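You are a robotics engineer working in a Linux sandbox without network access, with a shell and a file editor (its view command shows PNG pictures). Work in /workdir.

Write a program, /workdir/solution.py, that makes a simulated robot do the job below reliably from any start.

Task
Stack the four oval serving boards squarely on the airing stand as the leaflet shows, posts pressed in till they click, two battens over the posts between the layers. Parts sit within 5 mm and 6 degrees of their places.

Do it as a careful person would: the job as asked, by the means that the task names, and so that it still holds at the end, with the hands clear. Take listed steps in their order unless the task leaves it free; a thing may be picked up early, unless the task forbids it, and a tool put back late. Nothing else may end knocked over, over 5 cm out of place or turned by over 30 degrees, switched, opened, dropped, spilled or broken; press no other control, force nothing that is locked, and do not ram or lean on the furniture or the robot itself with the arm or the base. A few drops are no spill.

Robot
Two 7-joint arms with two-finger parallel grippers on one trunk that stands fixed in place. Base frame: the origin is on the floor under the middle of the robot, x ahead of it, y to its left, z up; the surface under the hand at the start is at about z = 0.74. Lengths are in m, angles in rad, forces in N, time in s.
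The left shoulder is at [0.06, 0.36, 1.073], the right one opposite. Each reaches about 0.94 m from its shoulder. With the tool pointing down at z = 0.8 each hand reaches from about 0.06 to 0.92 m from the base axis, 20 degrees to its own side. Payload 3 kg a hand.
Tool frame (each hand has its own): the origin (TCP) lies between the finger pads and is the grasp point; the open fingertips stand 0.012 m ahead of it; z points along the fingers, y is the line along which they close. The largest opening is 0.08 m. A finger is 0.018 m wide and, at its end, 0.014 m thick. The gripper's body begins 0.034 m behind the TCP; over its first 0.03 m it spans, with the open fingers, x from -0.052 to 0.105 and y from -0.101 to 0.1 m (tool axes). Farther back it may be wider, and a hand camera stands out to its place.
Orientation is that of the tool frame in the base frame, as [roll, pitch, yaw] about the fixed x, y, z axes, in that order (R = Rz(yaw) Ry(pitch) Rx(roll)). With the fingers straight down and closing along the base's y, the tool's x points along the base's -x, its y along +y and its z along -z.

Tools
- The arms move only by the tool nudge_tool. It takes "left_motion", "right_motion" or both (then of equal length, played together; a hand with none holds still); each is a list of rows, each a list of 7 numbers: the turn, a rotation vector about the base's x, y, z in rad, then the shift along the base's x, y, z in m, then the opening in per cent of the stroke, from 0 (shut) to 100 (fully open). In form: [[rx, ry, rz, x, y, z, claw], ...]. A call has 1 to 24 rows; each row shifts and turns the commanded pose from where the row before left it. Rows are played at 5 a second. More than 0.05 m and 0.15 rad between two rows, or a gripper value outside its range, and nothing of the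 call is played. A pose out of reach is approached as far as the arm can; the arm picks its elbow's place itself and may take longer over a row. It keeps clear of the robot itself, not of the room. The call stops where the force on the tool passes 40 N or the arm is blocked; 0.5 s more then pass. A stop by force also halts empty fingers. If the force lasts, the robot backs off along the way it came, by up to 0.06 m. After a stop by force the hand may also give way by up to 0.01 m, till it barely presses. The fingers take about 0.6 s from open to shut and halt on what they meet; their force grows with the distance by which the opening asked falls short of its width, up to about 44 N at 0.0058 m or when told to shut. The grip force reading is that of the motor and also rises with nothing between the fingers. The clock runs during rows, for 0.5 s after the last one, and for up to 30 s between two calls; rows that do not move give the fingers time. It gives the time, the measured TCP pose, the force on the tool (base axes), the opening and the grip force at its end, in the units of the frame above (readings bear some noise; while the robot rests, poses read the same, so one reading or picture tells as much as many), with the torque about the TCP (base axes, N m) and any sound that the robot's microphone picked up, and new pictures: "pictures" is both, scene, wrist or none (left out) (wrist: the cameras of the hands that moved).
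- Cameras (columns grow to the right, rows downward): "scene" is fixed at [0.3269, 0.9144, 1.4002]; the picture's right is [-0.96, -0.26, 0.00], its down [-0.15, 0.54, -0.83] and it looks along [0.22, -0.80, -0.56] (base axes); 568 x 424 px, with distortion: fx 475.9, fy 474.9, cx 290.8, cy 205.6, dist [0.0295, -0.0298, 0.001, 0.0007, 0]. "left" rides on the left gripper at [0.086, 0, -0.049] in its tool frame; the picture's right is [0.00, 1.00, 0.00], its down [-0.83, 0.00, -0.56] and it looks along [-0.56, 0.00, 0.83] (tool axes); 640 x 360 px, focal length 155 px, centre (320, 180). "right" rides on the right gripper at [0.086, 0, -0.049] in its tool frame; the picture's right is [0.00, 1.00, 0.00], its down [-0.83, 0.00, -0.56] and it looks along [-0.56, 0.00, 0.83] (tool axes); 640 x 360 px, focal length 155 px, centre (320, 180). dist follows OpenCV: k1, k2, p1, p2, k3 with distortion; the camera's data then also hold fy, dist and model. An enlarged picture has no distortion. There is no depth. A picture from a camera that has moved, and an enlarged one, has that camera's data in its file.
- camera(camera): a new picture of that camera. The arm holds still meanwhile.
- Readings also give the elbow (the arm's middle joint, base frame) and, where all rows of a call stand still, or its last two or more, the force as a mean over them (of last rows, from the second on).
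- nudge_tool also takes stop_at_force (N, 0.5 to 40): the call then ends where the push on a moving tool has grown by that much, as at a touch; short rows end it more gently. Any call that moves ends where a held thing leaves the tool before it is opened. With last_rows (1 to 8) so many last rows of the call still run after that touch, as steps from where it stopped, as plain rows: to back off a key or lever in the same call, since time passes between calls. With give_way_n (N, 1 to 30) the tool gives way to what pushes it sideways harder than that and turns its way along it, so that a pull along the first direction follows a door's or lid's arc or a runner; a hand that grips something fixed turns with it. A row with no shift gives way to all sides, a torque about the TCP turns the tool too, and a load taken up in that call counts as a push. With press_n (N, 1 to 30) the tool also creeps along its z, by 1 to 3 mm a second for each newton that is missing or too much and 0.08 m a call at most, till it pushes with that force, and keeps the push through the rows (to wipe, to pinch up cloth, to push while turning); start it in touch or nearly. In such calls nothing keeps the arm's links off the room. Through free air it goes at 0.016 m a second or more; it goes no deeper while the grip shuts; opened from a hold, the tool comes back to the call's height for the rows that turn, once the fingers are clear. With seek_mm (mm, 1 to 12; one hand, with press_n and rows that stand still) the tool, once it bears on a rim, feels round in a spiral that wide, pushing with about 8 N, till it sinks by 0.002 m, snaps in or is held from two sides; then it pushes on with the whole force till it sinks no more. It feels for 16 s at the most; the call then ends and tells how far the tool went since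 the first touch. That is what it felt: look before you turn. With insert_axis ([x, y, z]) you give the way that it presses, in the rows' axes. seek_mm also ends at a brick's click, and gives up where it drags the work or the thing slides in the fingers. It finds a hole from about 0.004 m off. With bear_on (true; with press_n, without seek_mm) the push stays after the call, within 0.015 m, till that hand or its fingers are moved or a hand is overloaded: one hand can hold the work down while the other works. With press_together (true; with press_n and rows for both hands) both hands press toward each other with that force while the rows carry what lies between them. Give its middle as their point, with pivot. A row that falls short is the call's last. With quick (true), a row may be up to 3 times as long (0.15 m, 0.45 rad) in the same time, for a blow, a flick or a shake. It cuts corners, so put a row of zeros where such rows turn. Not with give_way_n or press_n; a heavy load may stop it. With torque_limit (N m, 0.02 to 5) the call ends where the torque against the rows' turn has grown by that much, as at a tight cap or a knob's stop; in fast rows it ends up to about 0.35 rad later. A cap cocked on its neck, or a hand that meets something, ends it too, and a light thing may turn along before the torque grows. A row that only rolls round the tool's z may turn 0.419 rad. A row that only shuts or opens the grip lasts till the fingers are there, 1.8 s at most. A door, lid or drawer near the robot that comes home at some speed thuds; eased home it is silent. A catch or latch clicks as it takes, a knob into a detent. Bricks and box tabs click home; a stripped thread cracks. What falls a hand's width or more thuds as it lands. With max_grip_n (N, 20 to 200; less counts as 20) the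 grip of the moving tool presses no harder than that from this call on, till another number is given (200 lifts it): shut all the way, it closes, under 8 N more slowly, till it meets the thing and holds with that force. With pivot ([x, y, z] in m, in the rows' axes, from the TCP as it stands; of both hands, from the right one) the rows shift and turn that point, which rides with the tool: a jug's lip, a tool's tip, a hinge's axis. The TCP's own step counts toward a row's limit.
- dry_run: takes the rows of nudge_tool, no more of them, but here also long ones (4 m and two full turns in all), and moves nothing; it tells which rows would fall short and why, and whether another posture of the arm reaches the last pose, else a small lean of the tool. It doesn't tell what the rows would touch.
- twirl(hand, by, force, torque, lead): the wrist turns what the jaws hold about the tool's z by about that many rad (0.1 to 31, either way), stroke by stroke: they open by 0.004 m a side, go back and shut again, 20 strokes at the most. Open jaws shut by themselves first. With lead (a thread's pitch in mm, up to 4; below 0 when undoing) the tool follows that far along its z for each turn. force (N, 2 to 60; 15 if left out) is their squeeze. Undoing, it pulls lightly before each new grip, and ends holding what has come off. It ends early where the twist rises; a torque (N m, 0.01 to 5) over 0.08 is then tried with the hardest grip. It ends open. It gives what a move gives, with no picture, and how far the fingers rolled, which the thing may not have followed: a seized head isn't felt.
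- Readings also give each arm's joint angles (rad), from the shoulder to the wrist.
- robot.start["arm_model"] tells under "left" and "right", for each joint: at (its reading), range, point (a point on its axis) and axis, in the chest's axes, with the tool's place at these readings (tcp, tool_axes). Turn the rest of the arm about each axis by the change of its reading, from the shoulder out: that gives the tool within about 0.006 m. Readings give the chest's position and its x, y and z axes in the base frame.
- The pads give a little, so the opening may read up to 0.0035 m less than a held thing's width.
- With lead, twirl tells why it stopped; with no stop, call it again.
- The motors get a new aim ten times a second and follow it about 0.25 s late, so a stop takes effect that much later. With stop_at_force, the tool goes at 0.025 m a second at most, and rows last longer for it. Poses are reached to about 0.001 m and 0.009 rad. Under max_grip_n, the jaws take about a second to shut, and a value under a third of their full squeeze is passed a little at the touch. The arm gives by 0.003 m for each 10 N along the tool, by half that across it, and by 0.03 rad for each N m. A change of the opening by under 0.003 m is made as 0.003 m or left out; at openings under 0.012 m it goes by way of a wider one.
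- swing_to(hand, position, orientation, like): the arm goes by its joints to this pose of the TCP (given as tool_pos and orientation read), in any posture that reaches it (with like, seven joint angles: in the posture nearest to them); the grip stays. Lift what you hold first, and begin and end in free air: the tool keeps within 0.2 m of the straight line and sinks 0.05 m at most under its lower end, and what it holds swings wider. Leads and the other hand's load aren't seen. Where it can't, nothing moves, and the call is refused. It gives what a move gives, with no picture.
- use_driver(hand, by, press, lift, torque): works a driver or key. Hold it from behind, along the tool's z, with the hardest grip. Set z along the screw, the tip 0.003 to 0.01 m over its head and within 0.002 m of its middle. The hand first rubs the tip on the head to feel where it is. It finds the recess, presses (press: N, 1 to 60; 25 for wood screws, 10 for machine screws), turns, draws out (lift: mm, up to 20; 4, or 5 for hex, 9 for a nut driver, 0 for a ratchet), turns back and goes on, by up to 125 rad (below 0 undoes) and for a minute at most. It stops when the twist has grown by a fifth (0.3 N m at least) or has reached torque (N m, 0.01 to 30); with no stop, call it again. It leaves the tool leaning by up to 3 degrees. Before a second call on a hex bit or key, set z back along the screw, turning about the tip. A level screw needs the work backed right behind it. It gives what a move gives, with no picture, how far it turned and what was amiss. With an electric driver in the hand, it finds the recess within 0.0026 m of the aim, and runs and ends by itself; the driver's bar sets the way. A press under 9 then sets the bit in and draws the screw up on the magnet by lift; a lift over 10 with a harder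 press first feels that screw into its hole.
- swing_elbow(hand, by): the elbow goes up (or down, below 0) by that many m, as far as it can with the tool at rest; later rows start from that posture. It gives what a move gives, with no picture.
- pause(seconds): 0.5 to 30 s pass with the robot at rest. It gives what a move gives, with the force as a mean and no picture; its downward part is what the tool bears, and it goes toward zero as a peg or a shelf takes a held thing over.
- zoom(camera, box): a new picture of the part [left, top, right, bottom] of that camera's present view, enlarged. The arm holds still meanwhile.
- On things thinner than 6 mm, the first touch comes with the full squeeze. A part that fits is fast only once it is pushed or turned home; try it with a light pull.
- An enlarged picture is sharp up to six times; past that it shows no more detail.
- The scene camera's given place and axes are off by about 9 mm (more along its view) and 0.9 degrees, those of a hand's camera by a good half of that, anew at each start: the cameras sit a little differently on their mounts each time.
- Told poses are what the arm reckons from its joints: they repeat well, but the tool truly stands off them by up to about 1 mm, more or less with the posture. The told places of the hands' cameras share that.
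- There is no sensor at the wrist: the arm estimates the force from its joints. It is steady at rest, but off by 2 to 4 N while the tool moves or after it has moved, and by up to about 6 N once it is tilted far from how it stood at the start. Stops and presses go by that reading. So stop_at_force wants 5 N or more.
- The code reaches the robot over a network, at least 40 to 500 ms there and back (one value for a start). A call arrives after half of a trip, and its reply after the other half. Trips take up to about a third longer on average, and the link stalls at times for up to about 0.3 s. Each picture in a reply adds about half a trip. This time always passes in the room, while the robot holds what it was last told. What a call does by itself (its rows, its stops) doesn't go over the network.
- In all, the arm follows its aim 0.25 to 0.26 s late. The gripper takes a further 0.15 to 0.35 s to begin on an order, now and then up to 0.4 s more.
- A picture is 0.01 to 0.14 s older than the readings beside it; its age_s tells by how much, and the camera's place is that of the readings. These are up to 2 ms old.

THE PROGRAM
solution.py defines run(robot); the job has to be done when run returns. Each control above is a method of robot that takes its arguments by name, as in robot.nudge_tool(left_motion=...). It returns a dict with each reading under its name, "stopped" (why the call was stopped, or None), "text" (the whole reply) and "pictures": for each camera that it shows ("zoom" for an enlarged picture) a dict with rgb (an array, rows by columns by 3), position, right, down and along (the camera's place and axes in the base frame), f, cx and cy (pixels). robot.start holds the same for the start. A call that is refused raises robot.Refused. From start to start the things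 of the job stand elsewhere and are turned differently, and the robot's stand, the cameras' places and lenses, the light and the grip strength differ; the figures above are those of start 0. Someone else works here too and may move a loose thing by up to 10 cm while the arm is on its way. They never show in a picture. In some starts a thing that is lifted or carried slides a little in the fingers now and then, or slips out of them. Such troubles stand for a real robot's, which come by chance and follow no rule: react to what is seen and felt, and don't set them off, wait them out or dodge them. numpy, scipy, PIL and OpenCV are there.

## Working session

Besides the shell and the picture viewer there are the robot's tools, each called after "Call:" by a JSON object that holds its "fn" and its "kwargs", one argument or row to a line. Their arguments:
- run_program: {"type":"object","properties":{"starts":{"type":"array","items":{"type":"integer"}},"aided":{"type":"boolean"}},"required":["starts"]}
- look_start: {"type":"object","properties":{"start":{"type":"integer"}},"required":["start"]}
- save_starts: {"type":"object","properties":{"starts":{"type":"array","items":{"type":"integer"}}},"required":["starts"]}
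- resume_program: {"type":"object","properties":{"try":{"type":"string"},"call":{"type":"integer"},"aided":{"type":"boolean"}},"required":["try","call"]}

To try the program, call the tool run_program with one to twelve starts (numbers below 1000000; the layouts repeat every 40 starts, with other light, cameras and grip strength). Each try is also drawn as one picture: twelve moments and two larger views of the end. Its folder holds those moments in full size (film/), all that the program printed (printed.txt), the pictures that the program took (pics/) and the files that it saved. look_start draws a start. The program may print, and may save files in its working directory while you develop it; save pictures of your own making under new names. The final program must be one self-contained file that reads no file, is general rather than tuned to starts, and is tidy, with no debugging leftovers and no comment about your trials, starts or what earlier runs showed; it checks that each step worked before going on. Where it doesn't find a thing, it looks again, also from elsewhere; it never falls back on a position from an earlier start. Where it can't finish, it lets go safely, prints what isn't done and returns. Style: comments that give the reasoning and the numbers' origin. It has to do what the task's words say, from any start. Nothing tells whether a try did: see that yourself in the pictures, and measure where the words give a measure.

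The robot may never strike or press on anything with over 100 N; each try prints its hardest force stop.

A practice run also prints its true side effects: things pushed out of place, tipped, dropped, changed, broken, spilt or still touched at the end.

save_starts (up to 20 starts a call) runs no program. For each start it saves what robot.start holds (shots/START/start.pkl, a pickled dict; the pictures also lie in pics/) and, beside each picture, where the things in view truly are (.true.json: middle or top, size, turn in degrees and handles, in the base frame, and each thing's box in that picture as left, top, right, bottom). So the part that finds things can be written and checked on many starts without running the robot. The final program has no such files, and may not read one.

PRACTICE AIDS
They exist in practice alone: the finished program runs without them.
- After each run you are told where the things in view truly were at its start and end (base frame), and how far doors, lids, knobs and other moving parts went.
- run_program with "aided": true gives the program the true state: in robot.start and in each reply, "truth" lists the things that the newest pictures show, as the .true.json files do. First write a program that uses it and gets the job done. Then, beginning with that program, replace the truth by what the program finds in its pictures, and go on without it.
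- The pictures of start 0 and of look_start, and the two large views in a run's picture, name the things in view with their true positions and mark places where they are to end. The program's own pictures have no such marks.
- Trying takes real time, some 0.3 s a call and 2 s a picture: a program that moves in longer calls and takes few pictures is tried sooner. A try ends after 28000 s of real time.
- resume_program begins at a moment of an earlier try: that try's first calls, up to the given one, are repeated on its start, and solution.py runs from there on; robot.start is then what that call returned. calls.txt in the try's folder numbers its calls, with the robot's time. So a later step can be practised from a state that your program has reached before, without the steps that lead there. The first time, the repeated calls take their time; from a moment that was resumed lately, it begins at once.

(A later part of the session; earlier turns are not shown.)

```bash
cd /workdir && cat dev/p5_find.py dev/p6_stack.py
```

```text
# ----------------------------------------------------------------------------
# Finding things. Colours are in units of the table's grey.
# ----------------------------------------------------------------------------
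def is_blue(colour):
    return (colour[..., 2] > 1.12 * colour[..., 0]) & (colour[..., 2] > 0.25)


def is_pale_wood(colour):
    return (colour[..., 0] > 1.3 * colour[..., 2]) & (colour[..., 1] > 0.68 * colour[..., 0]) & (colour[..., 0] > 0.6)


# Kinds of hole: the height of the rim, the diameter and the material round it.
SOCKET = TABLE + RAIL_TOP, SOCKET_D, is_blue
BATTEN_HOLE = TABLE + BATTEN[2], BATTEN_HOLE_D, is_pale_wood


def peaks(score, floor, size):
    """Indices of the local maxima above a floor, the highest first."""
    score = score.astype(np.float32)
    found = np.argwhere((score > floor) & (score == cv2.dilate(score, np.ones((size, size), np.uint8))))
    return [tuple(index) for index in found[np.argsort(-score[tuple(found.T)])]]


def dark_spots(view, z, diameter, is_material):
    """Middles of round dark spots of this diameter in a material whose top is at height z."""
    grid = level_grid(flat(0.58, view.pose[1, 3], 0, z), 0.38, 0.42, diameter / 8)
    image = view.sample(view.balanced, grid)
    radius = np.hypot(*np.mgrid[-7:8, -7:8])
    disc, rim = (np.float32(m) / m.sum() for m in (radius < 3, (radius > 4.7) & (radius < 6.3)))
    beside = cv2.filter2D(image, -1, rim)
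    light = image.sum(2)
    # Against the dimmest part of the rim, so that edges and corners give nothing.
    dimmest = cv2.erode(cv2.GaussianBlur(light, (0, 0), 0.8), np.uint8(rim > 0))
    depth = (dimmest - cv2.filter2D(light, -1, disc)) / (beside.sum(2) + 0.05) * is_material(beside)
    return [grid[index] for index in peaks(depth, 0.12, 9)[:40]]


def hole_middle(view, guess, diameter):
    """The middle of a level round hole near the guess, from its rim; None if there is no such rim."""
    light = view.balanced.sum(2)
    out = ring(1, 0)
    middle = np.array(guess, float)
    for reach in (0.6, 0.4, 0.25):
        radii = diameter / 2 * np.linspace(1 - reach, 1 + reach, 61)
        profiles = view.sample(light, middle + out[:, None] * radii[:, None])
        rise = np.maximum(np.gradient(cv2.GaussianBlur(profiles, (7, 1), 0), axis=1), 0)
        rise = np.maximum(rise - 0.6 * rise.max(1, keepdims=True), 0) + 1e-9
        rim = rise @ radii / rise.sum(1)
        fit = least_squares(lambda p: out[:, :2] @ p[:2] + p[2] - rim, [0, 0, diameter / 2], loss="cauchy", f_scale=2e-4)
        middle[:2] += fit.x[:2]
    round_enough = np.percentile(np.abs(fit.fun), 70) < 0.0005 and abs(2 * fit.x[2] / diameter - 1) < 0.15
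    return middle if round_enough else None


def round_holes(view, z, diameter, is_material):
    middles = [hole_middle(view, spot, diameter) for spot in dark_spots(view, z, diameter, is_material)]
    return [middle for middle in middles if middle is not None]


def find_stand(view):
    """The empty stand, from its square of sockets; the outline then tells which way the rails run."""
    spots = np.array(dark_spots(view, *SOCKET))
    best, most = None, 0.4
    for a, b in permutations(spots, 2):
        side = np.cross(UP, b - a)
        if abs(norm(side) - HOLE_X - HOLE_Y) < 0.012 and all(
                norm(spots - corner - side, axis=1).min() < 0.012 for corner in (a, b)):
            guess = flat(*(a + b + side)[:2] / 2, direction(b - a))
            pose, share = fit_shape([view], STAND_SHAPE, guess, [0.003, 0.003, 0, 0, 0, 0.03], [0.006, 0.003])
            if share > most:
                best, most = pose, share
    return best


def find_posts(views):
    """Posts that stand in the holder: pale upright stripes that end at the right height in all views."""
    grid = level_grid(flat(0.66, 0.12, 0, POST_FOOT + POST_LEN), 0.3, 0.4, 0.002)
    scores = []
    for view in views:
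        side = np.cross(UP, grid - view.pose[:3, 3])
        side *= 0.011 / norm(side, axis=2, keepdims=True)

        def stripe(z):
            left, middle, right = (view.sample(view.tones["pale"], grid + z * UP + s * side) for s in (-1, 0, 1))
            return np.clip((middle - np.maximum(left, right)) / 0.2, 0, 1)

        scores.append(np.mean([stripe(z) for z in np.linspace(-0.008, -0.07, 6)], 0) - 0.5 * stripe(0.014))
    posts = []
    for index in peaks(cv2.GaussianBlur(np.min(scores, 0), (0, 0), 1.5), 0.3, 15)[:10]:
        pose, share = fit_post(views, flat(*grid[index][:2], 0, POST_FOOT))
        if share > 0.4 and all(apart(pose, other) > 0.025 for other in posts):
            posts.append(pose)
    return posts


def fit_post(views, guess):
    """A post in the holder, from its upper part, which shows against the table."""
    return fit_shape(views, post_shape(0.06), guess, [0.005, 0.005, 0, 0, 0, 0], [0.008, 0.004, 0.002])


def find_battens(view):
    """Battens that lie on the table, the nearest first: pairs of holes with pale wood between them."""
    spots = dark_spots(view, *BATTEN_HOLE)
    battens = []
    for a, b in combinations(spots, 2):
        if abs(norm(b - a) - 2 * HOLE_Y) < 0.008:
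            guess = flat(*(a + b)[:2] / 2, direction(b - a), TABLE + BATTEN[2] / 2)
            strip = level_grid(guess @ shift(z=BATTEN[2] / 2), 0.07, 0.007, 0.007)
            if is_pale_wood(view.sample(view.balanced, strip)).mean() > 0.9:
                pose, share = fit_batten(view, guess)
                if share > 0.3:
                    battens.append(pose)
    return sorted(battens, key=lambda pose: pose[0, 3])


def fit_batten(view, guess):
    return fit_shape([view], BATTEN_SHAPE, guess, [0.003, 0.003, 0, 0, 0, 0.03], [0.005, 0.0025, 0.0015])


def room_behind(view, batten):
    """How far the leaflet's white foot is from a batten's middle line, on the side away from the robot."""
    away = flat(*batten[:2, 3], wrap(direction(batten[:2, 1]), 180))
    colours = view.sample(view.balanced, level_grid(away, 0.12, 0.06, 0.002))
    neutral = (colours[..., 0] < 1.2 * colours[..., 2]) & (colours[..., 2] > 0.3)
    if not neutral[:, :60].any():
        return 0.12
    white = neutral & (colours[..., 2] > 1.35 * np.median(colours[:, :60, 2][neutral[:, :60]]))
    beyond = np.nonzero(white[:, 68:].mean(0) > 0.25)[0]
    return 0.016 + 0.002 * beyond[0] if len(beyond) > 2 else 0.12


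def on_edge(x, y, yaw):
    """A board in the rack: its y is up, and its large face looks to the right of the yaw."""
    return flat(x, y, yaw, RACK_MIDDLE) @ turn("x", 90)


def find_boards(views):
    """Boards on edge in the rack, the nearest first. A board's middle plane is dark wood in every
    view, and the air beside it and beyond its ends is not."""
    cell, reach = 0.003, 64
    grid = level_grid(flat(0.62, 0.42, 0, RACK_MIDDLE), 0.42, 0.42, cell)
    slices = []
    for height, half in ((0.068, 0.07), (0.05, 0.125), (0.02, 0.148)):
        darkness = [view.sample(view.tones["dark"], grid + height * UP, outside=-1) for view in views]
        slices.append((np.clip((np.min(darkness, 0) + 0.55) / 0.25, 0, 1), half))
    y, x = np.mgrid[-reach:reach + 1, -reach:reach + 1] * cell
    yaws, scores = np.arange(-180, 0, 2.0), []
    for yaw in np.radians(yaws):
        along, across = np.abs(x * np.cos(yaw) + y * np.sin(yaw)), np.abs(y * np.cos(yaw) - x * np.sin(yaw))
        score = 0
        for dark, half in slices:
            wood = (along < half) & (across < 0.004)
            sides = (along < half) & (np.abs(across - RACK_PITCH / 2) < 0.004)
            ends = (np.abs(along - 0.18) < 0.01) & (across < 0.004)
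            score += cv2.filter2D(dark, -1, np.float32(wood / wood.sum() - 0.4 * sides / sides.sum() - 0.2 * ends / ends.sum()))
        scores.append(score / len(slices))
    boards = []
    for index in peaks(np.max(scores, 0), 0.55, 7)[:16]:
        guess = on_edge(*grid[index][:2], yaws[np.argmax([score[index] for score in scores])])
        if all(abs(apply(inv(other), guess[:3, 3])[2]) > 0.04 for other in boards):
            boards.append(guess)
    return sorted(boards, key=lambda pose: pose[0, 3])


def fit_board_on_edge(view, guess):
    return fit_shape([view], BOARD_SHAPE, guess, [0.03, 0, 0.006, 0.005, 0.05, 0], [0.03, 0.03, 0.03, 0.014, 0.014, 0.007, 0.003, 0.002])


# ----------------------------------------------------------------------------
# The stack as far as it is built
# ----------------------------------------------------------------------------
def post_place(k):
    return shift(*CORNERS[k], RAIL_TOP - PEG_LEN)


def board_place(k):
    return shift(z=level(k) + BOARD[2] / 2)


def batten_place(k):
    return flat(HOLE_X if k % 2 else -HOLE_X, 0, 90, level(k // 2 + 1) - BATTEN[2] / 2)


class Stack:
    """Where the stand is and how many parts of each kind are in their places on it."""

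    def __init__(self, pose):
        self.pose = pose
        self.posts = self.boards = self.battens = 0

    def middle(self):
        return apply(self.pose, [0, 0, level(self.boards)])

    def shape(self):
        """In the stand's frame, from the bottom up, so that upper parts hide lower ones."""
        shape = list(STAND_SHAPE)
        for layer in range(self.boards):
            shape += placed(board_place(layer), BOARD_SHAPE)
            for k in range(2 * layer, min(self.battens, 2 * layer + 2)):
                shape += placed(batten_place(k), BATTEN_SHAPE)
        for k in range(self.posts):
            covered = level((self.battens + 1 - k % 2) // 2) - RAIL_TOP
            shape += placed(post_place(k), post_shape(PEG_LEN + covered))
        return shape

    def post_obstacles(self):
        return [(self.pose @ post_place(k), POST_R, POST_R, POST_TOP) for k in range(self.posts)]

    def board_obstacles(self):
        top = TABLE + level(self.boards - 1) + BOARD[2]
        return [(self.pose, *half, top) for half in ((0.112, 0.077), (0.146, 0.06), (0.16, 0.03)) if self.boards]

    def obstacles(self):
        battens = [batten_obstacle(self.pose @ batten_place(k)) for k in range(self.battens)]
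        return [(self.pose, 0.11, 0.105, TABLE + RAIL_TOP)] + self.post_obstacles() + self.board_obstacles() + battens

    def refit(self, eye, view, in_front=(), top_board=True):
        """Measure the stand's place anew, since it may have been moved."""
        shape = [(points, colour if top_board or colour != "dark" else None) for points, colour in self.shape()]

        def fit(view, guess):
            return fit_shape([view], shape, guess, [0.003, 0.003, 0, 0, 0, 0.02], [0.005, 0.0025, 0.0015], in_front)

        pose, share = fit(view, self.pose)
        if share < 0.4:
            view = eye.look()
            pose, share = fit(view, search_shape(view, self.shape(), self.pose))
        if share < 0.3:
            raise Trouble("the stand is not to be seen")
        self.pose = pose


def batten_obstacle(pose):
    return pose, BATTEN[0] / 2, BATTEN[1] / 2, pose[2, 3] + BATTEN[2] / 2


def rack_obstacles(boards):
    return [(pose @ turn("x", -90), half, BOARD[2] / 2, RACK_MIDDLE + top)
            for pose in boards for half, top in ((0.112, 0.077), (0.146, 0.06), (0.16, 0.03))]
```

```bash
cd /workdir && cat dev/p7_job.py; cat dev/dbg.py dev/mk.sh
```

```text
# ----------------------------------------------------------------------------
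# The job
# ----------------------------------------------------------------------------
POST_GRIP = 0.141       # above the peg's end: the fingers take the top 30 mm, and the palm clears the top
BATTEN_GRIP = [-0.045, 0, 0.009]    # so near one hole that the stalk's high end comes over its post
LAY_TILT = 22


def lay_pose(layer):
    """The board in the stand's frame as it is set down: its far edge on the support, its near edge
    raised so that the lower finger can open and be drawn out."""
    return shift(0, 0.06, level(layer)) @ turn("x", -LAY_TILT) @ shift(0, -0.06, BOARD[2] / 2) @ turn("z", 180)


class Job:
    def __init__(self, robot):
        readings = dict(robot.start)
        self.left, self.right = self.arms = [Arm(robot, side, readings) for side in ("left", "right")]
        self.eyes = {arm: Eye(arm, readings["pictures"][arm.side]) for arm in self.arms}
        self.stack = self.working = None
        self.loose_posts, self.loose_boards = [], []
        self.carrier = self.held = None     # the arm that holds a part, and the part's pose in its tool frame

    def use(self, arm):
        """One arm works at a time."""
        for other in self.arms:
            if other is not arm:
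                other.park()
        self.working = arm
        return arm, self.eyes[arm]

    def close_on(self, arm, grip, part, width):
        """The last 35 mm down to a part, gently, and the grip."""
        arm.move(shift(z=0.035) @ grip)
        if arm.feel(grip, step=0.003) > 0.003:
            raise Trouble("the fingers met something on the way down")
        arm.grip(0)
        if not arm.holds(width):
            arm.grip(width + 0.012)
            raise Trouble("the grip missed")
        self.carrier, self.held = arm, inv(arm.pose) @ part

    def let_go(self, gap):
        self.carrier.grip(gap)
        self.carrier = self.held = None

    # Getting to know the scene

    def find_stand(self):
        arm, eye = self.use(self.left)
        for y in (0.15, 0.0, 0.3):
            eye.go_over([0.6, y, TABLE], 0.4)
            view = eye.look()
            eye.learn_grey(view)
            pose = find_stand(view)
            if pose is not None:
                middle = apply(pose, [0, 0, RAIL_TOP])
                eye.calibrate(middle)
                eye.go_over(middle, 0.3)
                pose = find_stand(eye.look(around(middle, 0.17)))
            if pose is not None:
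                # Of the two equal ways round, the one whose -y side the left hand comes to best.
                self.stack = Stack(pose @ turn("z", 180 * (abs(wrap(direction(pose[:, 1]) - 40)) > 90)))
                return
        raise Trouble("the stand was not found")

    def calibrate_right_camera(self):
        arm, eye = self.use(self.right)
        _, battens = self.look_for_battens(eye)
        eye.calibrate(np.mean([apply(pose, [0, 0, BATTEN[2] / 2]) for pose in battens[:4]], 0))

    # Posts

    def look_for_posts(self, eye):
        for x, y in self.stack.pose[:2, 3] + [[0.08, 0], [0.02, 0.08], [0.02, -0.08]]:
            views = []
            for side in (-0.1, 0.1):
                eye.arm.travel(eye.arm.within_reach(hand_down([x, y + side, 1.03], 0, 25)))
                views.append(eye.look())
            posts = [pose for pose in find_posts(views) if clearance(pose[None, :3, 3], self.stack.obstacles()[:1]) > 0]
            if posts:
                return sorted(posts, key=lambda pose: -pose[1, 3])
        raise Trouble("no post was found")

    def post_grip(self, arm, post):
        """The most upright grip that reaches both the post and its socket and keeps clear of the other posts."""
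        socket = self.stack.pose @ post_place(self.stack.posts)
        others = self.stack.post_obstacles() + [(pose, POST_R, POST_R, POST_FOOT + POST_LEN) for pose in self.loose_posts]
        for lean, by in product((15, 25, 35), (0, 15, -15, 30, -30, 50, -50)):
            grip, put = (hand_down(apply(T, [0, 0, POST_GRIP]), arm.bearing(T[:3, 3]) + a, lean)
                         for T, a in ((post, by), (socket, 0)))
            if (arm.can_take(grip, shift(z=0.06) @ grip, shift(z=0.05) @ put)
                    and clearance(apply(grip, hand_points(0.03)), others) > 0.005):
                return grip
        raise Trouble("a post is out of reach")

    def take_post(self):
        arm, eye = self.use(self.left)
        known, self.loose_posts = self.loose_posts or self.look_for_posts(eye), []
        post, self.loose_posts = known[0], known[1:]
        arm.travel(shift(z=0.06) @ self.post_grip(arm, post), gap=0.03)
        post, share = fit_post([eye.look(around(post[:3, 3], 0.025, above=POST_LEN))], post)
        if share < 0.4:
            self.loose_posts = []
            raise Trouble("a post is no longer where it was")
        grip = self.post_grip(arm, post)
        self.close_on(arm, grip, flat(*post[:2, 3], heading_of(grip), POST_FOOT), 2 * POST_R)
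        arm.move(shift(z=0.03) @ grip, step=0.01)

    def put_post(self):
        arm, eye = self.use(self.left)

        def socket():
            return apply(self.stack.pose, [*CORNERS[self.stack.posts], RAIL_TOP])

        def over(back, up):
            return flat(*hole[:2], arm.bearing(hole), hole[2] + up) @ shift(x=back) @ inv(self.held)

        hole = socket()
        arm.travel(arm.within_reach(at_height(over(0, 0), HIGH)), HIGH)
        self.stack.refit(eye, eye.look(around(self.stack.middle(), 0.15)), placed(arm.pose @ self.held, POST_SHAPE))
        hole = socket()

        # Just behind its socket, the peg shows in one picture with it, so the camera's errors cancel.
        arm.travel(over(0.012, 0.04), HIGH)
        arm.move(over(0.012, 0.005), step=0.012)
        views = [eye.look(), eye.look(around(hole, 0.016, above=0.02))]
        hole = hole_middle(views[1], hole, SOCKET_D)
        to_grip = shift(z=POST_GRIP)
        pose, share = fit_shape(views, placed(inv(to_grip), POST_SHAPE), arm.pose @ self.held @ to_grip,
                                [0.002, 0.001, 0.001, 0.01, 0.02, 0], [0.004, 0.002, 0.001])
        if hole is None or share < 0.3:
            raise Trouble("the socket or the peg is not to be seen")
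        self.held = inv(arm.pose) @ pose @ inv(to_grip)

        arm.move(over(0, 0.003), step=0.01)
        for _ in range(5):
            arm.trim(self.held[:3, 3], hole + 0.002 * UP)
            arm.feel(shift(z=-0.009) @ arm.aim, force=6)
            if (arm.pose @ self.held)[2, 3] < hole[2] - 0.004:
                break
            # On the rim the peg's height is known, so one picture tells where it stands.
            pose, _ = fit_shape([eye.look(around(hole, 0.016, above=0.02))], POST_SHAPE,
                                at_height(arm.pose @ self.held, hole[2]), [0.002, 0.002, 0, 0, 0, 0], [0.002, 0.001])
            self.held = inv(arm.pose) @ pose
            arm.move(shift(z=0.003) @ arm.aim)
        else:
            raise Trouble("a peg does not find its socket")

        # A push fit takes up to 25 N, and the arm gives 3 mm for each 10 N.
        arm.heard = ""
        for force in (30, 38):
            if "snap" not in arm.heard:
                arm.run([shift(z=-0.025) @ arm.aim], 0.002, stop_at_force=force)
        if "snap" not in arm.heard:
            raise Trouble("a post does not click")
        self.let_go(0.04)
        self.stack.posts += 1
        arm.move(at_height(arm.aim, CRUISE))

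    # Boards

    def look_for_boards(self, eye):
        for y in self.stack.pose[1, 3] + np.array([0.36, 0.28, 0.44]):
            views = []
            for x in (0.56, 0.72):
                eye.go_over([x, y, RACK_MIDDLE], 0.36)
                views.append(eye.look())
            boards = find_boards(views)
            if boards:
                return boards
        raise Trouble("no board was found")

    def from_right(self):
        return direction(self.stack.pose[:, 1]) > 45

    def board_grip(self, arm, board):
        """The hand's pose and the board's once it is gripped. A far board is leant a little toward
        the robot, as the rack allows."""
        end, lean = (-1, -25) if self.from_right() else (1, -20)
        local = inv(board) @ hand_down(apply(board, [0.028 * end, 0.06, 0]), direction(-end * board[:, 0]), lean)
        for tip in (0, 3, 6, 9):
            leaning = board @ shift(y=-BOARD[1] / 2) @ turn("x", tip) @ shift(y=BOARD[1] / 2)
            if arm.slack(shift(z=0.075) @ leaning @ local) > 0.004:
                return leaning @ local, leaning
        raise Trouble("a board is out of reach")

    def take_board(self):
        arm, eye = self.use(self.left)
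        board, self.loose_boards = (self.loose_boards or self.look_for_boards(eye))[0], []
        heading = heading_of(self.board_grip(arm, board)[0])
        arm.travel(arm.within_reach(eye.aimed(board[:3, 3], heading, -19, 0.26)), gap=0.036)
        board, share = fit_board_on_edge(eye.look(), board)
        if share < 0.3:
            raise Trouble("a board is no longer where it was")
        self.loose_boards = [board @ shift(z=-k * RACK_PITCH) for k in range(LAYERS - self.stack.boards)]
        grip, board = self.board_grip(arm, board)
        arm.move(shift(z=0.075) @ grip)
        self.close_on(arm, grip, board, BOARD[2])
        self.loose_boards.pop(0)
        arm.move(shift(z=0.075) @ grip, step=0.015)

    def see_own(self):
        arm, eye = self.left, self.eyes[self.left]
        return fit_shape([eye.look()], BOARD_SHAPE, arm.pose @ self.held, [0.008, 0.008, 0.001, 0.005, 0.005, 0.08], [0.01, 0.005, 0.0025, 0.0015])

    def put_board(self):
        arm, eye = self.use(self.left)

        def goal():
            return self.stack.pose @ lay_pose(self.stack.boards) @ inv(self.held)

        # The large face looks at the robot in the rack; a turn of the forearm brings it up.
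        if arm.aim[2, 2] < -0.7:
            arm.rise(HIGH)
            arm.move(shift(*([0.55, 0.36, 1.17] - arm.aim[:3, 3])) @ arm.aim, step=0.03)
            arm.swing(at_height(goal(), 1.17), [0.6, -0.1, 0, 2.2, -1.7, 0.9, -2.4 if self.from_right() else 0.6])
        arm.move(at_height(goal(), 1.17))
        pose, share = self.see_own()
        if share > 0.5:
            self.held = inv(arm.pose) @ pose
        arm.move(at_height(goal(), 1.01), step=0.02)
        if arm.feel(shift(z=-0.005) @ goal(), step=0.005) > 0.012:
            raise Trouble("a board does not go down between the posts")
        arm.run([arm.aim] * 6, 0.01, gaps=[0.02, 0.03, 0.04, 0.05, 0.065, STROKE])
        self.carrier = self.held = None
        self.stack.boards += 1
        back = -arm.aim[:3, 2] * [1, 1, 0] / np.cos(np.radians(LAY_TILT))
        arm.feel(shift(*0.04 * back) @ arm.aim, force=10, step=0.004)
        out = shift(*0.03 * back + 0.015 * UP) @ arm.aim
        arm.move(out, step=0.01)
        arm.move(at_height(out, 1.12))
        arm.park()

    def see_held_board(self):
        """The left camera sees the board edge on, so the right one looks how it lies in the fingers."""
        left, right, eye = self.left, self.right, self.eyes[self.right]
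        board = left.pose @ self.held
        right.travel(right.within_reach(eye.aimed(board[:3, 3], 90, 30, 0.38)), HIGH)
        hand = placed(left.pose, finger_shape(left.opening))
        pose, share = fit_shape([eye.look(apply(board, box(*np.outer(BOARD + 0.04, (-0.5, 0.5)))))], BOARD_SHAPE, board,
                                [0.008, 0.008, 0.001, 0.005, 0.005, 0.08], [0.02, 0.01, 0.005, 0.002], hand)
        right.park()
        if share > 0.4:
            self.held = inv(left.pose) @ pose

    def square_board(self):
        """Measure how the top board lies and push it by its rim till it is well within 5 mm."""
        for _ in range(6):
            arm, eye = self.use(self.left)
            eye.go_over(self.stack.middle(), 0.27)
            view = eye.look(around(self.stack.middle(), 0.19))
            self.stack.refit(eye, view, top_board=False)
            place = self.stack.pose @ board_place(self.stack.boards - 1)
            pose, share = fit_shape([view], BOARD_SHAPE, place,
                                    [0.01, 0.01, 0.001, 0.005, 0.005, 0.05], [0.02, 0.01, 0.005, 0.002],
                                    placed(self.stack.pose, self.stack.shape()[-4:]))
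            x, y = (inv(place) @ pose)[:2, 3]
            if share < 0.5:
                raise Trouble("a board does not lie flat between the posts")
            if np.hypot(x, y) < 0.003:
                return
            rim = [np.sign(x) * BOARD[0] / 2, 0, 0.008] if abs(x) > abs(y) else [0, np.sign(y) * BOARD[1] / 2, 0.008]
            self.push(apply(place, rim), max(abs(x), abs(y)))
        raise Trouble("a board cannot be set square")

    def push(self, point, distance):
        """Push the top board's rim in to a point with the outside of a finger."""
        inward = (self.stack.pose[:3, 3] - point) * [1, 1, 0]
        inward /= norm(inward)
        options = []
        for (by, gap), lean in product(((0, 0), (180, 0), (90, 0), (-90, 0), (90, STROKE), (-90, STROKE)), (0, -20, 20)):
            T = hand_down(point, direction(inward) + by, lean)
            tips = apply(T, box((-0.009, 0.009), (-gap / 2 - 0.014, gap / 2 + 0.014), (0, 0.012)))
            options.append((shift(*-inward * ((tips - point) @ inward).max()) @ T, gap))
        arm, goal, gap = self.roomiest(options, self.stack.post_obstacles())
        start = shift(*-(distance + 0.006) * inward) @ goal
        arm.travel(shift(z=0.035) @ start, gap=gap)
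        if arm.feel(start, step=0.003) < 0.003:
            arm.feel(goal, force=12)
            arm.move(start, step=0.01)
        arm.rise(CRUISE)

    def roomiest(self, options, obstacles):
        """Of some (pose, gap), the one that an arm reaches with most room round its hand; that arm is made ready."""
        obstacles = obstacles + rack_obstacles(self.loose_boards)
        rated = [(min(clearance(apply(T, hand_points(gap)), obstacles), 0.015), arm, T, gap)
                 for arm in sorted(self.arms, key=lambda arm: arm is not self.working) for T, gap in options
                 if arm.can_take(T, at_height(T, CRUISE))]
        room, arm, T, gap = max(rated, key=lambda option: option[0], default=(0,) * 4)
        if room < 0.003:
            raise Trouble("there is no room for the hand")
        return self.use(arm)[0], T, gap

    # Battens

    def look_for_battens(self, eye):
        for y in self.stack.pose[1, 3] - np.array([0.27, 0.35, 0.2]):
            eye.go_over([0.62, y, TABLE], 0.4)
            view = eye.look(around([0.62, y, TABLE], 0.27))
            eye.learn_grey(view)
            battens = find_battens(view)
            if battens:
                return view, battens
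        raise Trouble("no batten was found")

    def rake(self, batten):
        """Draw a batten toward the robot with the fingertips, away from the leaflet."""
        away = flat(*batten[:2, 3], wrap(direction(batten[:2, 1]), 180))
        arm, behind, gap = self.roomiest([(away @ hand_down([0.0255, 0, 0.0215], 0, lean), 0.04) for lean in (12, 20, 28)],
                                         self.stack.obstacles())
        arm.travel(shift(z=0.06) @ behind, gap=gap)
        pose, share = fit_batten(self.eyes[arm].look(), batten)
        if share < 0.3:
            raise Trouble("a batten is no longer where it was")
        behind = shift(*(pose - batten)[:3, 3]) @ behind
        arm.move(shift(z=0.03) @ behind)
        if arm.feel(behind, step=0.003) < 0.006:
            arm.feel(shift(*-0.058 * away[:3, 0]) @ arm.aim, force=10, step=0.005)
        arm.rise(CRUISE)

    def batten_plans(self, batten, others):
        """Ways to take a batten and thread it: (cost, arm, hand in the batten's frame, gap, its place)."""
        place = self.stack.pose @ batten_place(self.stack.battens)
        beyond = batten @ shift(x=0.184 * np.sign(apply(inv(batten), batten[:3, 3] - [0, 1, 0])[0]))
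        obstacles = self.stack.obstacles() + [batten_obstacle(pose) for pose in others] + [(beyond, 0.05, 0.1, 0.92)]
        plans = []
        for end, lean in product((0, 180), (-20, 0, 15)):
            local = turn("z", end) @ hand_down(BATTEN_GRIP, 0, lean)
            room, gap = max((min(clearance(apply(batten @ local, hand_points(gap)), obstacles), (gap - BATTEN[1]) / 2), gap)
                            for gap in (0.03, 0.034, 0.04))
            for arm, flip in product(self.arms, (0, 180)):
                goal = place @ turn("z", flip)
                if room > 0.001 and arm.can_take(batten @ local, shift(z=0.1) @ batten @ local,
                                                 at_height(goal @ local, CRUISE)):
                    plans.append((-min(room, 0.005) + abs(lean + 20) * 2e-5, arm, local, gap, flip))
        return sorted(plans, key=lambda plan: plan[0])

    def take_batten(self):
        arm, eye = self.use(self.right)
        view, (batten, *others) = self.look_for_battens(eye)
        if room_behind(view, batten) < 0.076:
            self.rake(batten)
            arm, eye = self.use(self.right)
            view, (batten, *others) = self.look_for_battens(eye)
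        plans = self.batten_plans(batten, others)
        if not plans:
            raise Trouble("a batten cannot be taken")
        _, arm, local, gap, self.flip = plans[0]
        arm, eye = self.use(arm)
        arm.travel(shift(z=0.06) @ batten @ local, gap=gap)
        seen, (batten, share) = batten, fit_batten(eye.look(), batten)
        if share < 0.4 or apart(seen, batten) > 0.004:
            raise Trouble("a batten is no longer where it was")
        self.close_on(arm, batten @ local, batten, BATTEN[1])
        # Its end may lie under the boards' overhang.
        for slide in (0, 0.01, -0.01, 0.02, -0.02, 0.03, -0.03):
            edge = apply(batten @ shift(x=slide), box(np.linspace(-0.104, 0.104, 27), (-0.013, 0, 0.013), (0,)))
            if clearance(edge, self.stack.board_obstacles()) > 0.004:
                break
        out = shift(*slide * batten[:3, 0] + 0.006 * UP) @ arm.aim
        arm.move(shift(z=0.006) @ arm.aim, out, shift(z=0.06) @ out, step=0.01)

    def put_batten(self):
        arm, eye = self.use(self.carrier)

        def at(underside):
            place = self.stack.pose @ batten_place(self.stack.battens) @ turn("z", self.flip)
            return at_height(place, underside + BATTEN[2] / 2) @ inv(self.held)

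        inward = self.stack.middle() - at(POST_TOP)[:3, 3]
        arm.travel(arm.within_reach(shift(*0.5 * inward[:2]) @ at(POST_TOP + 0.06)))
        view = eye.look()
        pose, share = fit_shape([view], BATTEN_SHAPE, arm.pose @ self.held,
                                [0.004, 0.0005, 0.002, 0.003, 0.03, 0.004], [0.006, 0.003, 0.0015])
        if share > 0.4:
            self.held = inv(arm.pose) @ pose
        self.stack.refit(eye, view, placed(pose, BATTEN_SHAPE))
        arm.move(at(POST_TOP + 0.03), at(POST_TOP + 0.006), step=0.02)
        arm.trim(self.held[:3, 3], (at(POST_TOP + 0.004) @ self.held)[:3, 3])
        if arm.feel(shift(z=-0.026) @ arm.aim) > 0.008:
            raise Trouble("a batten does not go over its posts")
        rest = TABLE + level(self.stack.battens // 2) + BOARD[2]
        low = next(z for z in np.arange(rest + 0.001, POST_TOP, 0.002)
                   if clearance(apply(at(z), hand_points(0.04)), self.stack.post_obstacles() + rack_obstacles(self.loose_boards)) > 0.004)
        arm.feel(at_height(arm.aim, at(low)[2, 3]), force=15, step=0.005)
        self.let_go(0.04)
        self.stack.battens += 1
        arm.move(at_height(arm.aim, CRUISE), step=0.03)

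    def seat_batten(self):
        """A batten may stick as it slides down. The fingertips press on its middle and feel its height."""
        place = self.stack.pose @ batten_place(self.stack.battens - 1) @ shift(z=BATTEN[2] / 2 + 0.012)
        arm, touch, gap = self.roomiest([(place @ hand_down([0, 0, 0], by, lean), 0) for lean in (0, 15) for by in (45, -45, 135, -135)],
                                        self.stack.post_obstacles())
        arm.travel(shift(z=0.035) @ touch, gap=gap)
        arm.feel(shift(z=-0.008) @ touch, force=10, step=0.003)
        high = arm.pose[2, 3] - touch[2, 3]
        log("   batten high", round(high * 1000, 1))
        arm.rise(CRUISE)
        if abs(high) > 0.003:
            raise Trouble("a batten does not lie on its board")

    # The whole

    def steps(self):
        yield "finding the stand", self.find_stand
        for k in range(len(CORNERS)):
            yield f"post {k + 1}", lambda: self.carry(self.take_post, self.put_post)
        yield "calibrating", self.calibrate_right_camera
        for layer in range(LAYERS):
            yield f"board {layer + 1}", lambda: self.carry(self.take_board, self.put_board)
            yield f"squaring board {layer + 1}", self.square_board
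            for k in range(2 * (layer < LAYERS - 1)):
                yield f"batten {2 * layer + k + 1}", lambda: self.carry(self.take_batten, self.put_batten)
                yield f"seating batten {2 * layer + k + 1}", self.seat_batten

    def carry(self, take, put):
        if self.carrier is None:
            take()
        put()

    def attempt(self, step):
        for tries_left in range(2, -1, -1):
            try:
                return step()
            except Trouble as trouble:
                print(trouble)
                for arm in self.arms:
                    if arm.opening < 0.005:
                        self.carrier = self.held = None
                    if arm.pose[2, 3] < CRUISE - 0.005:
                        arm.feel(at_height(arm.pose, CRUISE), force=15, step=0.02)
                if not tries_left:
                    raise


def run(robot):
    job = Job(robot)
    for name, step in job.steps():
        try:
            job.attempt(step)
        except Trouble:
            print("Not done:", name)
            return
    for arm in job.arms:
        arm.park()


import pickle as _pk, sys as _sys, time as _time, traceback as _tb
from PIL import Image as _Im
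np.set_printoptions(precision=4, suppress=True, linewidth=200)
_log = open('log.txt', 'a')
_n = [0]
def log(*a, **k):
    print(*a, file=_log, flush=True, **k)
def _who(k=2):
    f = _sys._getframe(k); names = []
    while f and len(names) < 3 and f.f_code.co_name not in ('carry', 'attempt'):
        if f.f_code.co_name not in ('run', '<lambda>', '_logged'): names.append(f.f_code.co_name)
        f = f.f_back
    return '<'.join(names)
def _truth(r):
    return [(t['name'], t['centre'], t['yaw'], t['tilt']) for t in r.get('truth', [])]
_play = Arm.play
def _logged(self, rows, **o):
    r = _play(self, rows, **o)
    known = ('left_', 'right_', 'chest', 'time_s', 'left joints allow', 'right joints allow')
    extra = [l for l in r['text'].split('\n') if not l.startswith(known)]
    extra = [l.replace("the force on the tool changed by as much as was asked; the commanded pose now lies on the row's line, as far along as the tool got", 'touch') for l in extra]
    s = self.side
    log(f"{r['time_s']:.1f}", s[0], len(rows), _who(), *o.values(), 'p', r[s + '_tool_pos'], 'F', r[s + '_ft_force'], 'op', r[s + '_opening'],
        'q', np.round(r[s + '_joint angles'], 1).tolist(), extra or '')
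    return r
Arm.play = _logged
_swing = Arm.swing
def _swung(self, goal, posture):
    try:
        _swing(self, goal, posture)
    finally:
        r = self.readings; s = self.side
        log(f"{r['time_s']:.1f}", s[0], 'SWING', _who(), 'p', r[s + '_tool_pos'], 'miss %.1f' % (apart(self.pose, goal) * 1000), 'op', r[s + '_opening'], 'q', np.round(r[s + '_joint angles'], 1).tolist(),
            [l for l in r['text'].split('\n') if not l.startswith(('left_', 'right_', 'chest', 'time_s', 'left joints allow', 'right joints allow'))] or '')
Arm.swing = _swung
_look = Eye.look
def _looked(self, points=None):
    v = _look(self, points); _n[0] += 1; v.number = _n[0]
    _pk.dump(dict(v.__dict__, rgb=None, side=self.arm.side), open(f'v{_n[0]:03d}.pkl', 'wb'))
    _Im.fromarray(v.rgb).save(f'v{_n[0]:03d}.png')
    log('   LOOK', _n[0], self.arm.side, _who(), 'zoom %.1f' % (v.f / self.f))
    return v
Eye.look = _looked
_fit = fit_shape
_fits = []
def fit_shape(views, shape, guess, spread, reaches, in_front=()):
    pose, share = _fit(views, shape, guess, spread, reaches, in_front)
    d = inv(guess) @ pose
    _fits.append(dict(views=[v.number for v in views], shape=shape, guess=guess, spread=spread, reaches=reaches, in_front=in_front, pose=pose, share=share))
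    log('   FIT', len(_fits) - 1, [v.number for v in views], _who(), 'share %.2f' % share, 'd', np.round(d[:3, 3] * 1000, 1), np.round(Rotation.from_matrix(d[:3, :3]).as_rotvec(degrees=True), 1),
        'at', pose[:3, 3], '%.1f' % direction(pose[:, 0]))
    return pose, share
_attempt = Job.attempt
def _attempted(self, step):
    log('STEP', self.stack and (self.stack.posts, self.stack.boards, self.stack.battens))
    return _attempt(self, step)
Job.attempt = _attempted
_init = Trouble.__init__
def _tinit(self, *a):
    log('TROUBLE', *a, _who()); Exception.__init__(self, *a)
Trouble.__init__ = _tinit
_fm = fit_mount
def fit_mount(s, e):
    m = _fm(s, e); log('   MOUNT', m * 1000, [len(h) for _, h in s]); return m
_run = run
def run(robot):
    try:
        _run(robot)
    finally:
        _pk.dump(_fits, open('fits.pkl', 'wb'))
#!/bin/sh
# experiment build: library + debug hooks + one experiment
cd /workdir; cat dev/p[0-9]_*.py dev/dbg.py "$@" > solution.py; python3 -m py_compile solution.py
```

```bash
cd /workdir && ls; ls runs* 2>/dev/null | head -50; cat dev/off.py dev/sf.py dev/lg.sh dev/mont.py; ls shots/0; cat shots/0/pics/*scene*.true.json | head -c 3000
```

```text
__pycache__
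dev
pics
runs
shots
solution.py
start0
003_start4
004_start4
005_start0
006_start0
007_start0
008_start0
009_start0
010_start0
011_start0
012_start0
013_start0
014_start0
015_start0
016_start1
016_start10
016_start15
016_start19
016_start28
016_start8
import pickle,glob,json,sys,time,types
for _p in sorted(glob.glob('/workdir/dev/p[0-9]_*.py')): exec(compile(open(_p).read(),_p,'exec'))
from PIL import Image
np.set_printoptions(precision=4,suppress=True,linewidth=200)
def load(f):
    v=View.__new__(View); v.fingers=[]; d=pickle.load(open(f,'rb')); d.pop('tones',0); d.pop('balanced',0); v.__dict__.update(d); return v
def draw(v,shape,k=1,gamma=1):
    im=cv2.resize((255*(v.rgb/255.)**gamma).astype(np.uint8),None,fx=k,fy=k,interpolation=cv2.INTER_CUBIC)
    P,N,C=outline(v,shape+v.fingers)
    for u in v.project(P): cv2.circle(im,tuple(np.round((u+.5)*k-.5).astype(int)),0 if k==1 else 1,(0,255,0),-1)
    return im
def show(ims,n,f='/tmp/a.png'):
    H=max(i.shape[0] for i in ims); W=max(i.shape[1] for i in ims)
    m=np.zeros((H*((len(ims)+n-1)//n),W*n,3),np.uint8)
    for k,i in enumerate(ims): m[k//n*H:k//n*H+i.shape[0],k%n*W:k%n*W+i.shape[1]]=i if i.ndim==3 else i[...,None]
    Image.fromarray(m).save(f)
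def start(s): return pickle.load(open(f'/workdir/shots/{s}/start.pkl','rb'))
def start_view(s,side):
    S=start(s); e=Eye(Arm(None,side,S),S['pictures'][side]); v=View(S['pictures'][side],e); e.learn_grey(v); return v
def truth(s):
    T={}
    for c in ['scene','left','right']:
        for t in json.load(open(f'/workdir/shots/{s}/pics/000_{c}.true.json'))['things']: T[(t['name'],tuple(t['centre']))]=t
    o={}
    for k in sorted(T): o.setdefault(k[0],[]).append(T[k])
    return o
exec(open('/workdir/dev/chain.py').read())
def rundir(n): return glob.glob("/workdir/runs/%03d_start%s" % (int(str(n).split(".")[0]), (str(n).split(".")+["*"])[1]))[0]
def view(n,k):
    v=load(f'{rundir(n)}/v{k:03d}.pkl'); v.rgb=np.asarray(Image.open(f'{rundir(n)}/v{k:03d}.png')); return v
def fits(n): return pickle.load(open(rundir(n)+'/fits.pkl','rb'))
def fit_image(n,f,which=-1):
    v=view(n,f['views'][which]); return draw(v,placed(f['pose'],f['shape'])+hiders(f['in_front']),gamma=.8)
# show fits: sf.py run k k k   (v12 = plain view)
exec(open('/workdir/dev/off.py').read())
n=sys.argv[1]; F=None; ims=[]
for a in sys.argv[2:]:
    if a[0]=='v': ims.append(view(n,int(a[1:])).rgb)
    else:
        F=F or fits(n); ims.append(fit_image(n,F[int(a)]))
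show(ims,2 if len(ims)>1 else 1)
#!/bin/sh
# lg.sh 016_start1 before after : context round troubles
grep -B$2 -A$3 ${4:+-m$4} TROUBLE /workdir/runs/$1/log.txt | sed 's/<put_[a-z]*//; s/<take_[a-z]*//; s/move<travel/trav/' | cut -c1-${W:-210}
import sys, numpy as np
from PIL import Image
out=sys.argv[1]; n=int(sys.argv[2]); fs=sys.argv[3:]
ims=[Image.open(f).convert('RGB') for f in fs]
W=max(i.width for i in ims); H=max(i.height for i in ims)
m=Image.new('RGB',(W*n,H*((len(ims)+n-1)//n)))
for k,i in enumerate(ims): m.paste(i,(k%n*W,k//n*H))
m.save(out)
pics
start.pkl
{"time_s": 0.0, "things": [{"name": "airing stand", "centre": [0.617, 0.043, 0.761], "size": [0.22, 0.21, 0.042], "yaw": -89.0, "tilt": 0, "foot_top_z": [0.74, 0.782], "box": [214, 177, 324, 252]}, {"name": "oval serving board", "centre": [0.496, 0.423, 0.832], "size": [0.32, 0.154, 0.018], "yaw": -101.0, "tilt": 89, "foot_top_z": [0.755, 0.909], "box": [213, 245, 318, 413]}, {"name": "spacer batten", "centre": [0.468, -0.18, 0.75], "size": [0.026, 0.208, 0.02], "yaw": -179.0, "tilt": 0, "foot_top_z": [0.74, 0.76], "box": [338, 155, 360, 201]}, {"name": "spacer batten", "centre": [0.538, -0.227, 0.75], "size": [0.026, 0.208, 0.02], "yaw": -169.0, "tilt": 0, "foot_top_z": [0.74, 0.76], "box": [322, 144, 333, 188]}, {"name": "oval serving board", "centre": [0.553, 0.411, 0.832], "size": [0.32, 0.154, 0.018], "yaw": -101.0, "tilt": 89, "foot_top_z": [0.755, 0.909], "box": [179, 235, 289, 397]}, {"name": "spacer batten", "centre": [0.613, -0.253, 0.75], "size": [0.026, 0.208, 0.02], "yaw": -178.0, "tilt": 0, "foot_top_z": [0.74, 0.76], "box": [291, 138, 316, 179]}, {"name": "spacer batten", "centre": [0.688, -0.23, 0.75], "size": [0.026, 0.208, 0.02], "yaw": 180.0, "tilt": 0, "foot_top_z": [0.74, 0.76], "box": [261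, 138, 291, 179]}, {"name": "oval serving board", "centre": [0.61, 0.4, 0.832], "size": [0.32, 0.154, 0.018], "yaw": -101.0, "tilt": 89, "foot_top_z": [0.755, 0.909], "box": [145, 227, 263, 382]}, {"name": "spacer batten", "centre": [0.747, -0.203, 0.75], "size": [0.026, 0.208, 0.02], "yaw": -180.0, "tilt": 0, "foot_top_z": [0.74, 0.76], "box": [237, 140, 269, 181]}, {"name": "spacer batten", "centre": [0.796, -0.204, 0.75], "size": [0.026, 0.208, 0.02], "yaw": 179.0, "tilt": 0, "foot_top_z": [0.74, 0.76], "box": [218, 138, 255, 179]}, {"name": "oval serving board", "centre": [0.667, 0.388, 0.832], "size": [0.32, 0.154, 0.018], "yaw": -101.0, "tilt": 89, "foot_top_z": [0.755, 0.909], "box": [114, 219, 236, 367]}, {"name": "corner post", "centre": [0.77, 0.142, 0.826], "size": [0.014, 0.014, 0.159], "yaw": 93.0, "tilt": 0, "foot_top_z": [0.747, 0.906], "box": [183, 169, 198, 227]}, {"name": "corner post", "centre": [0.773, 0.092, 0.826], "size": [0.014, 0.014, 0.159], "yaw": 93.0, "tilt": 0, "foot_top_z": [0.747, 0.906], "box": [192, 158, 205, 214]}, {"name": "corner post", "centre": [0.775, 0.042, 0.826], "size": [0.014, 0.014, 0.159], "yaw": 93.0, "tilt": 0, "foot_top_z": [0.747, 0.906], "box": [200, 147, 213, 202]}, {"name": "corner post", "centre": [0.778, -0.008, 0.826], "size": [0.014, 0.014, 0.159], "yaw": 93.0, "tilt": 0, "foot_top_z": [0.747, 0.906], "box": [208, 138, 219, 192]}, {"name": "glass tube", "centre": [0.595, -0.455, 0.818], "size": [0.025, 0.025, 0.145], "yaw": 90.0, "tilt": 0, "foot_top_z": [0.746, 0.891], "box": [321, 84, 331, 121]}]}
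```

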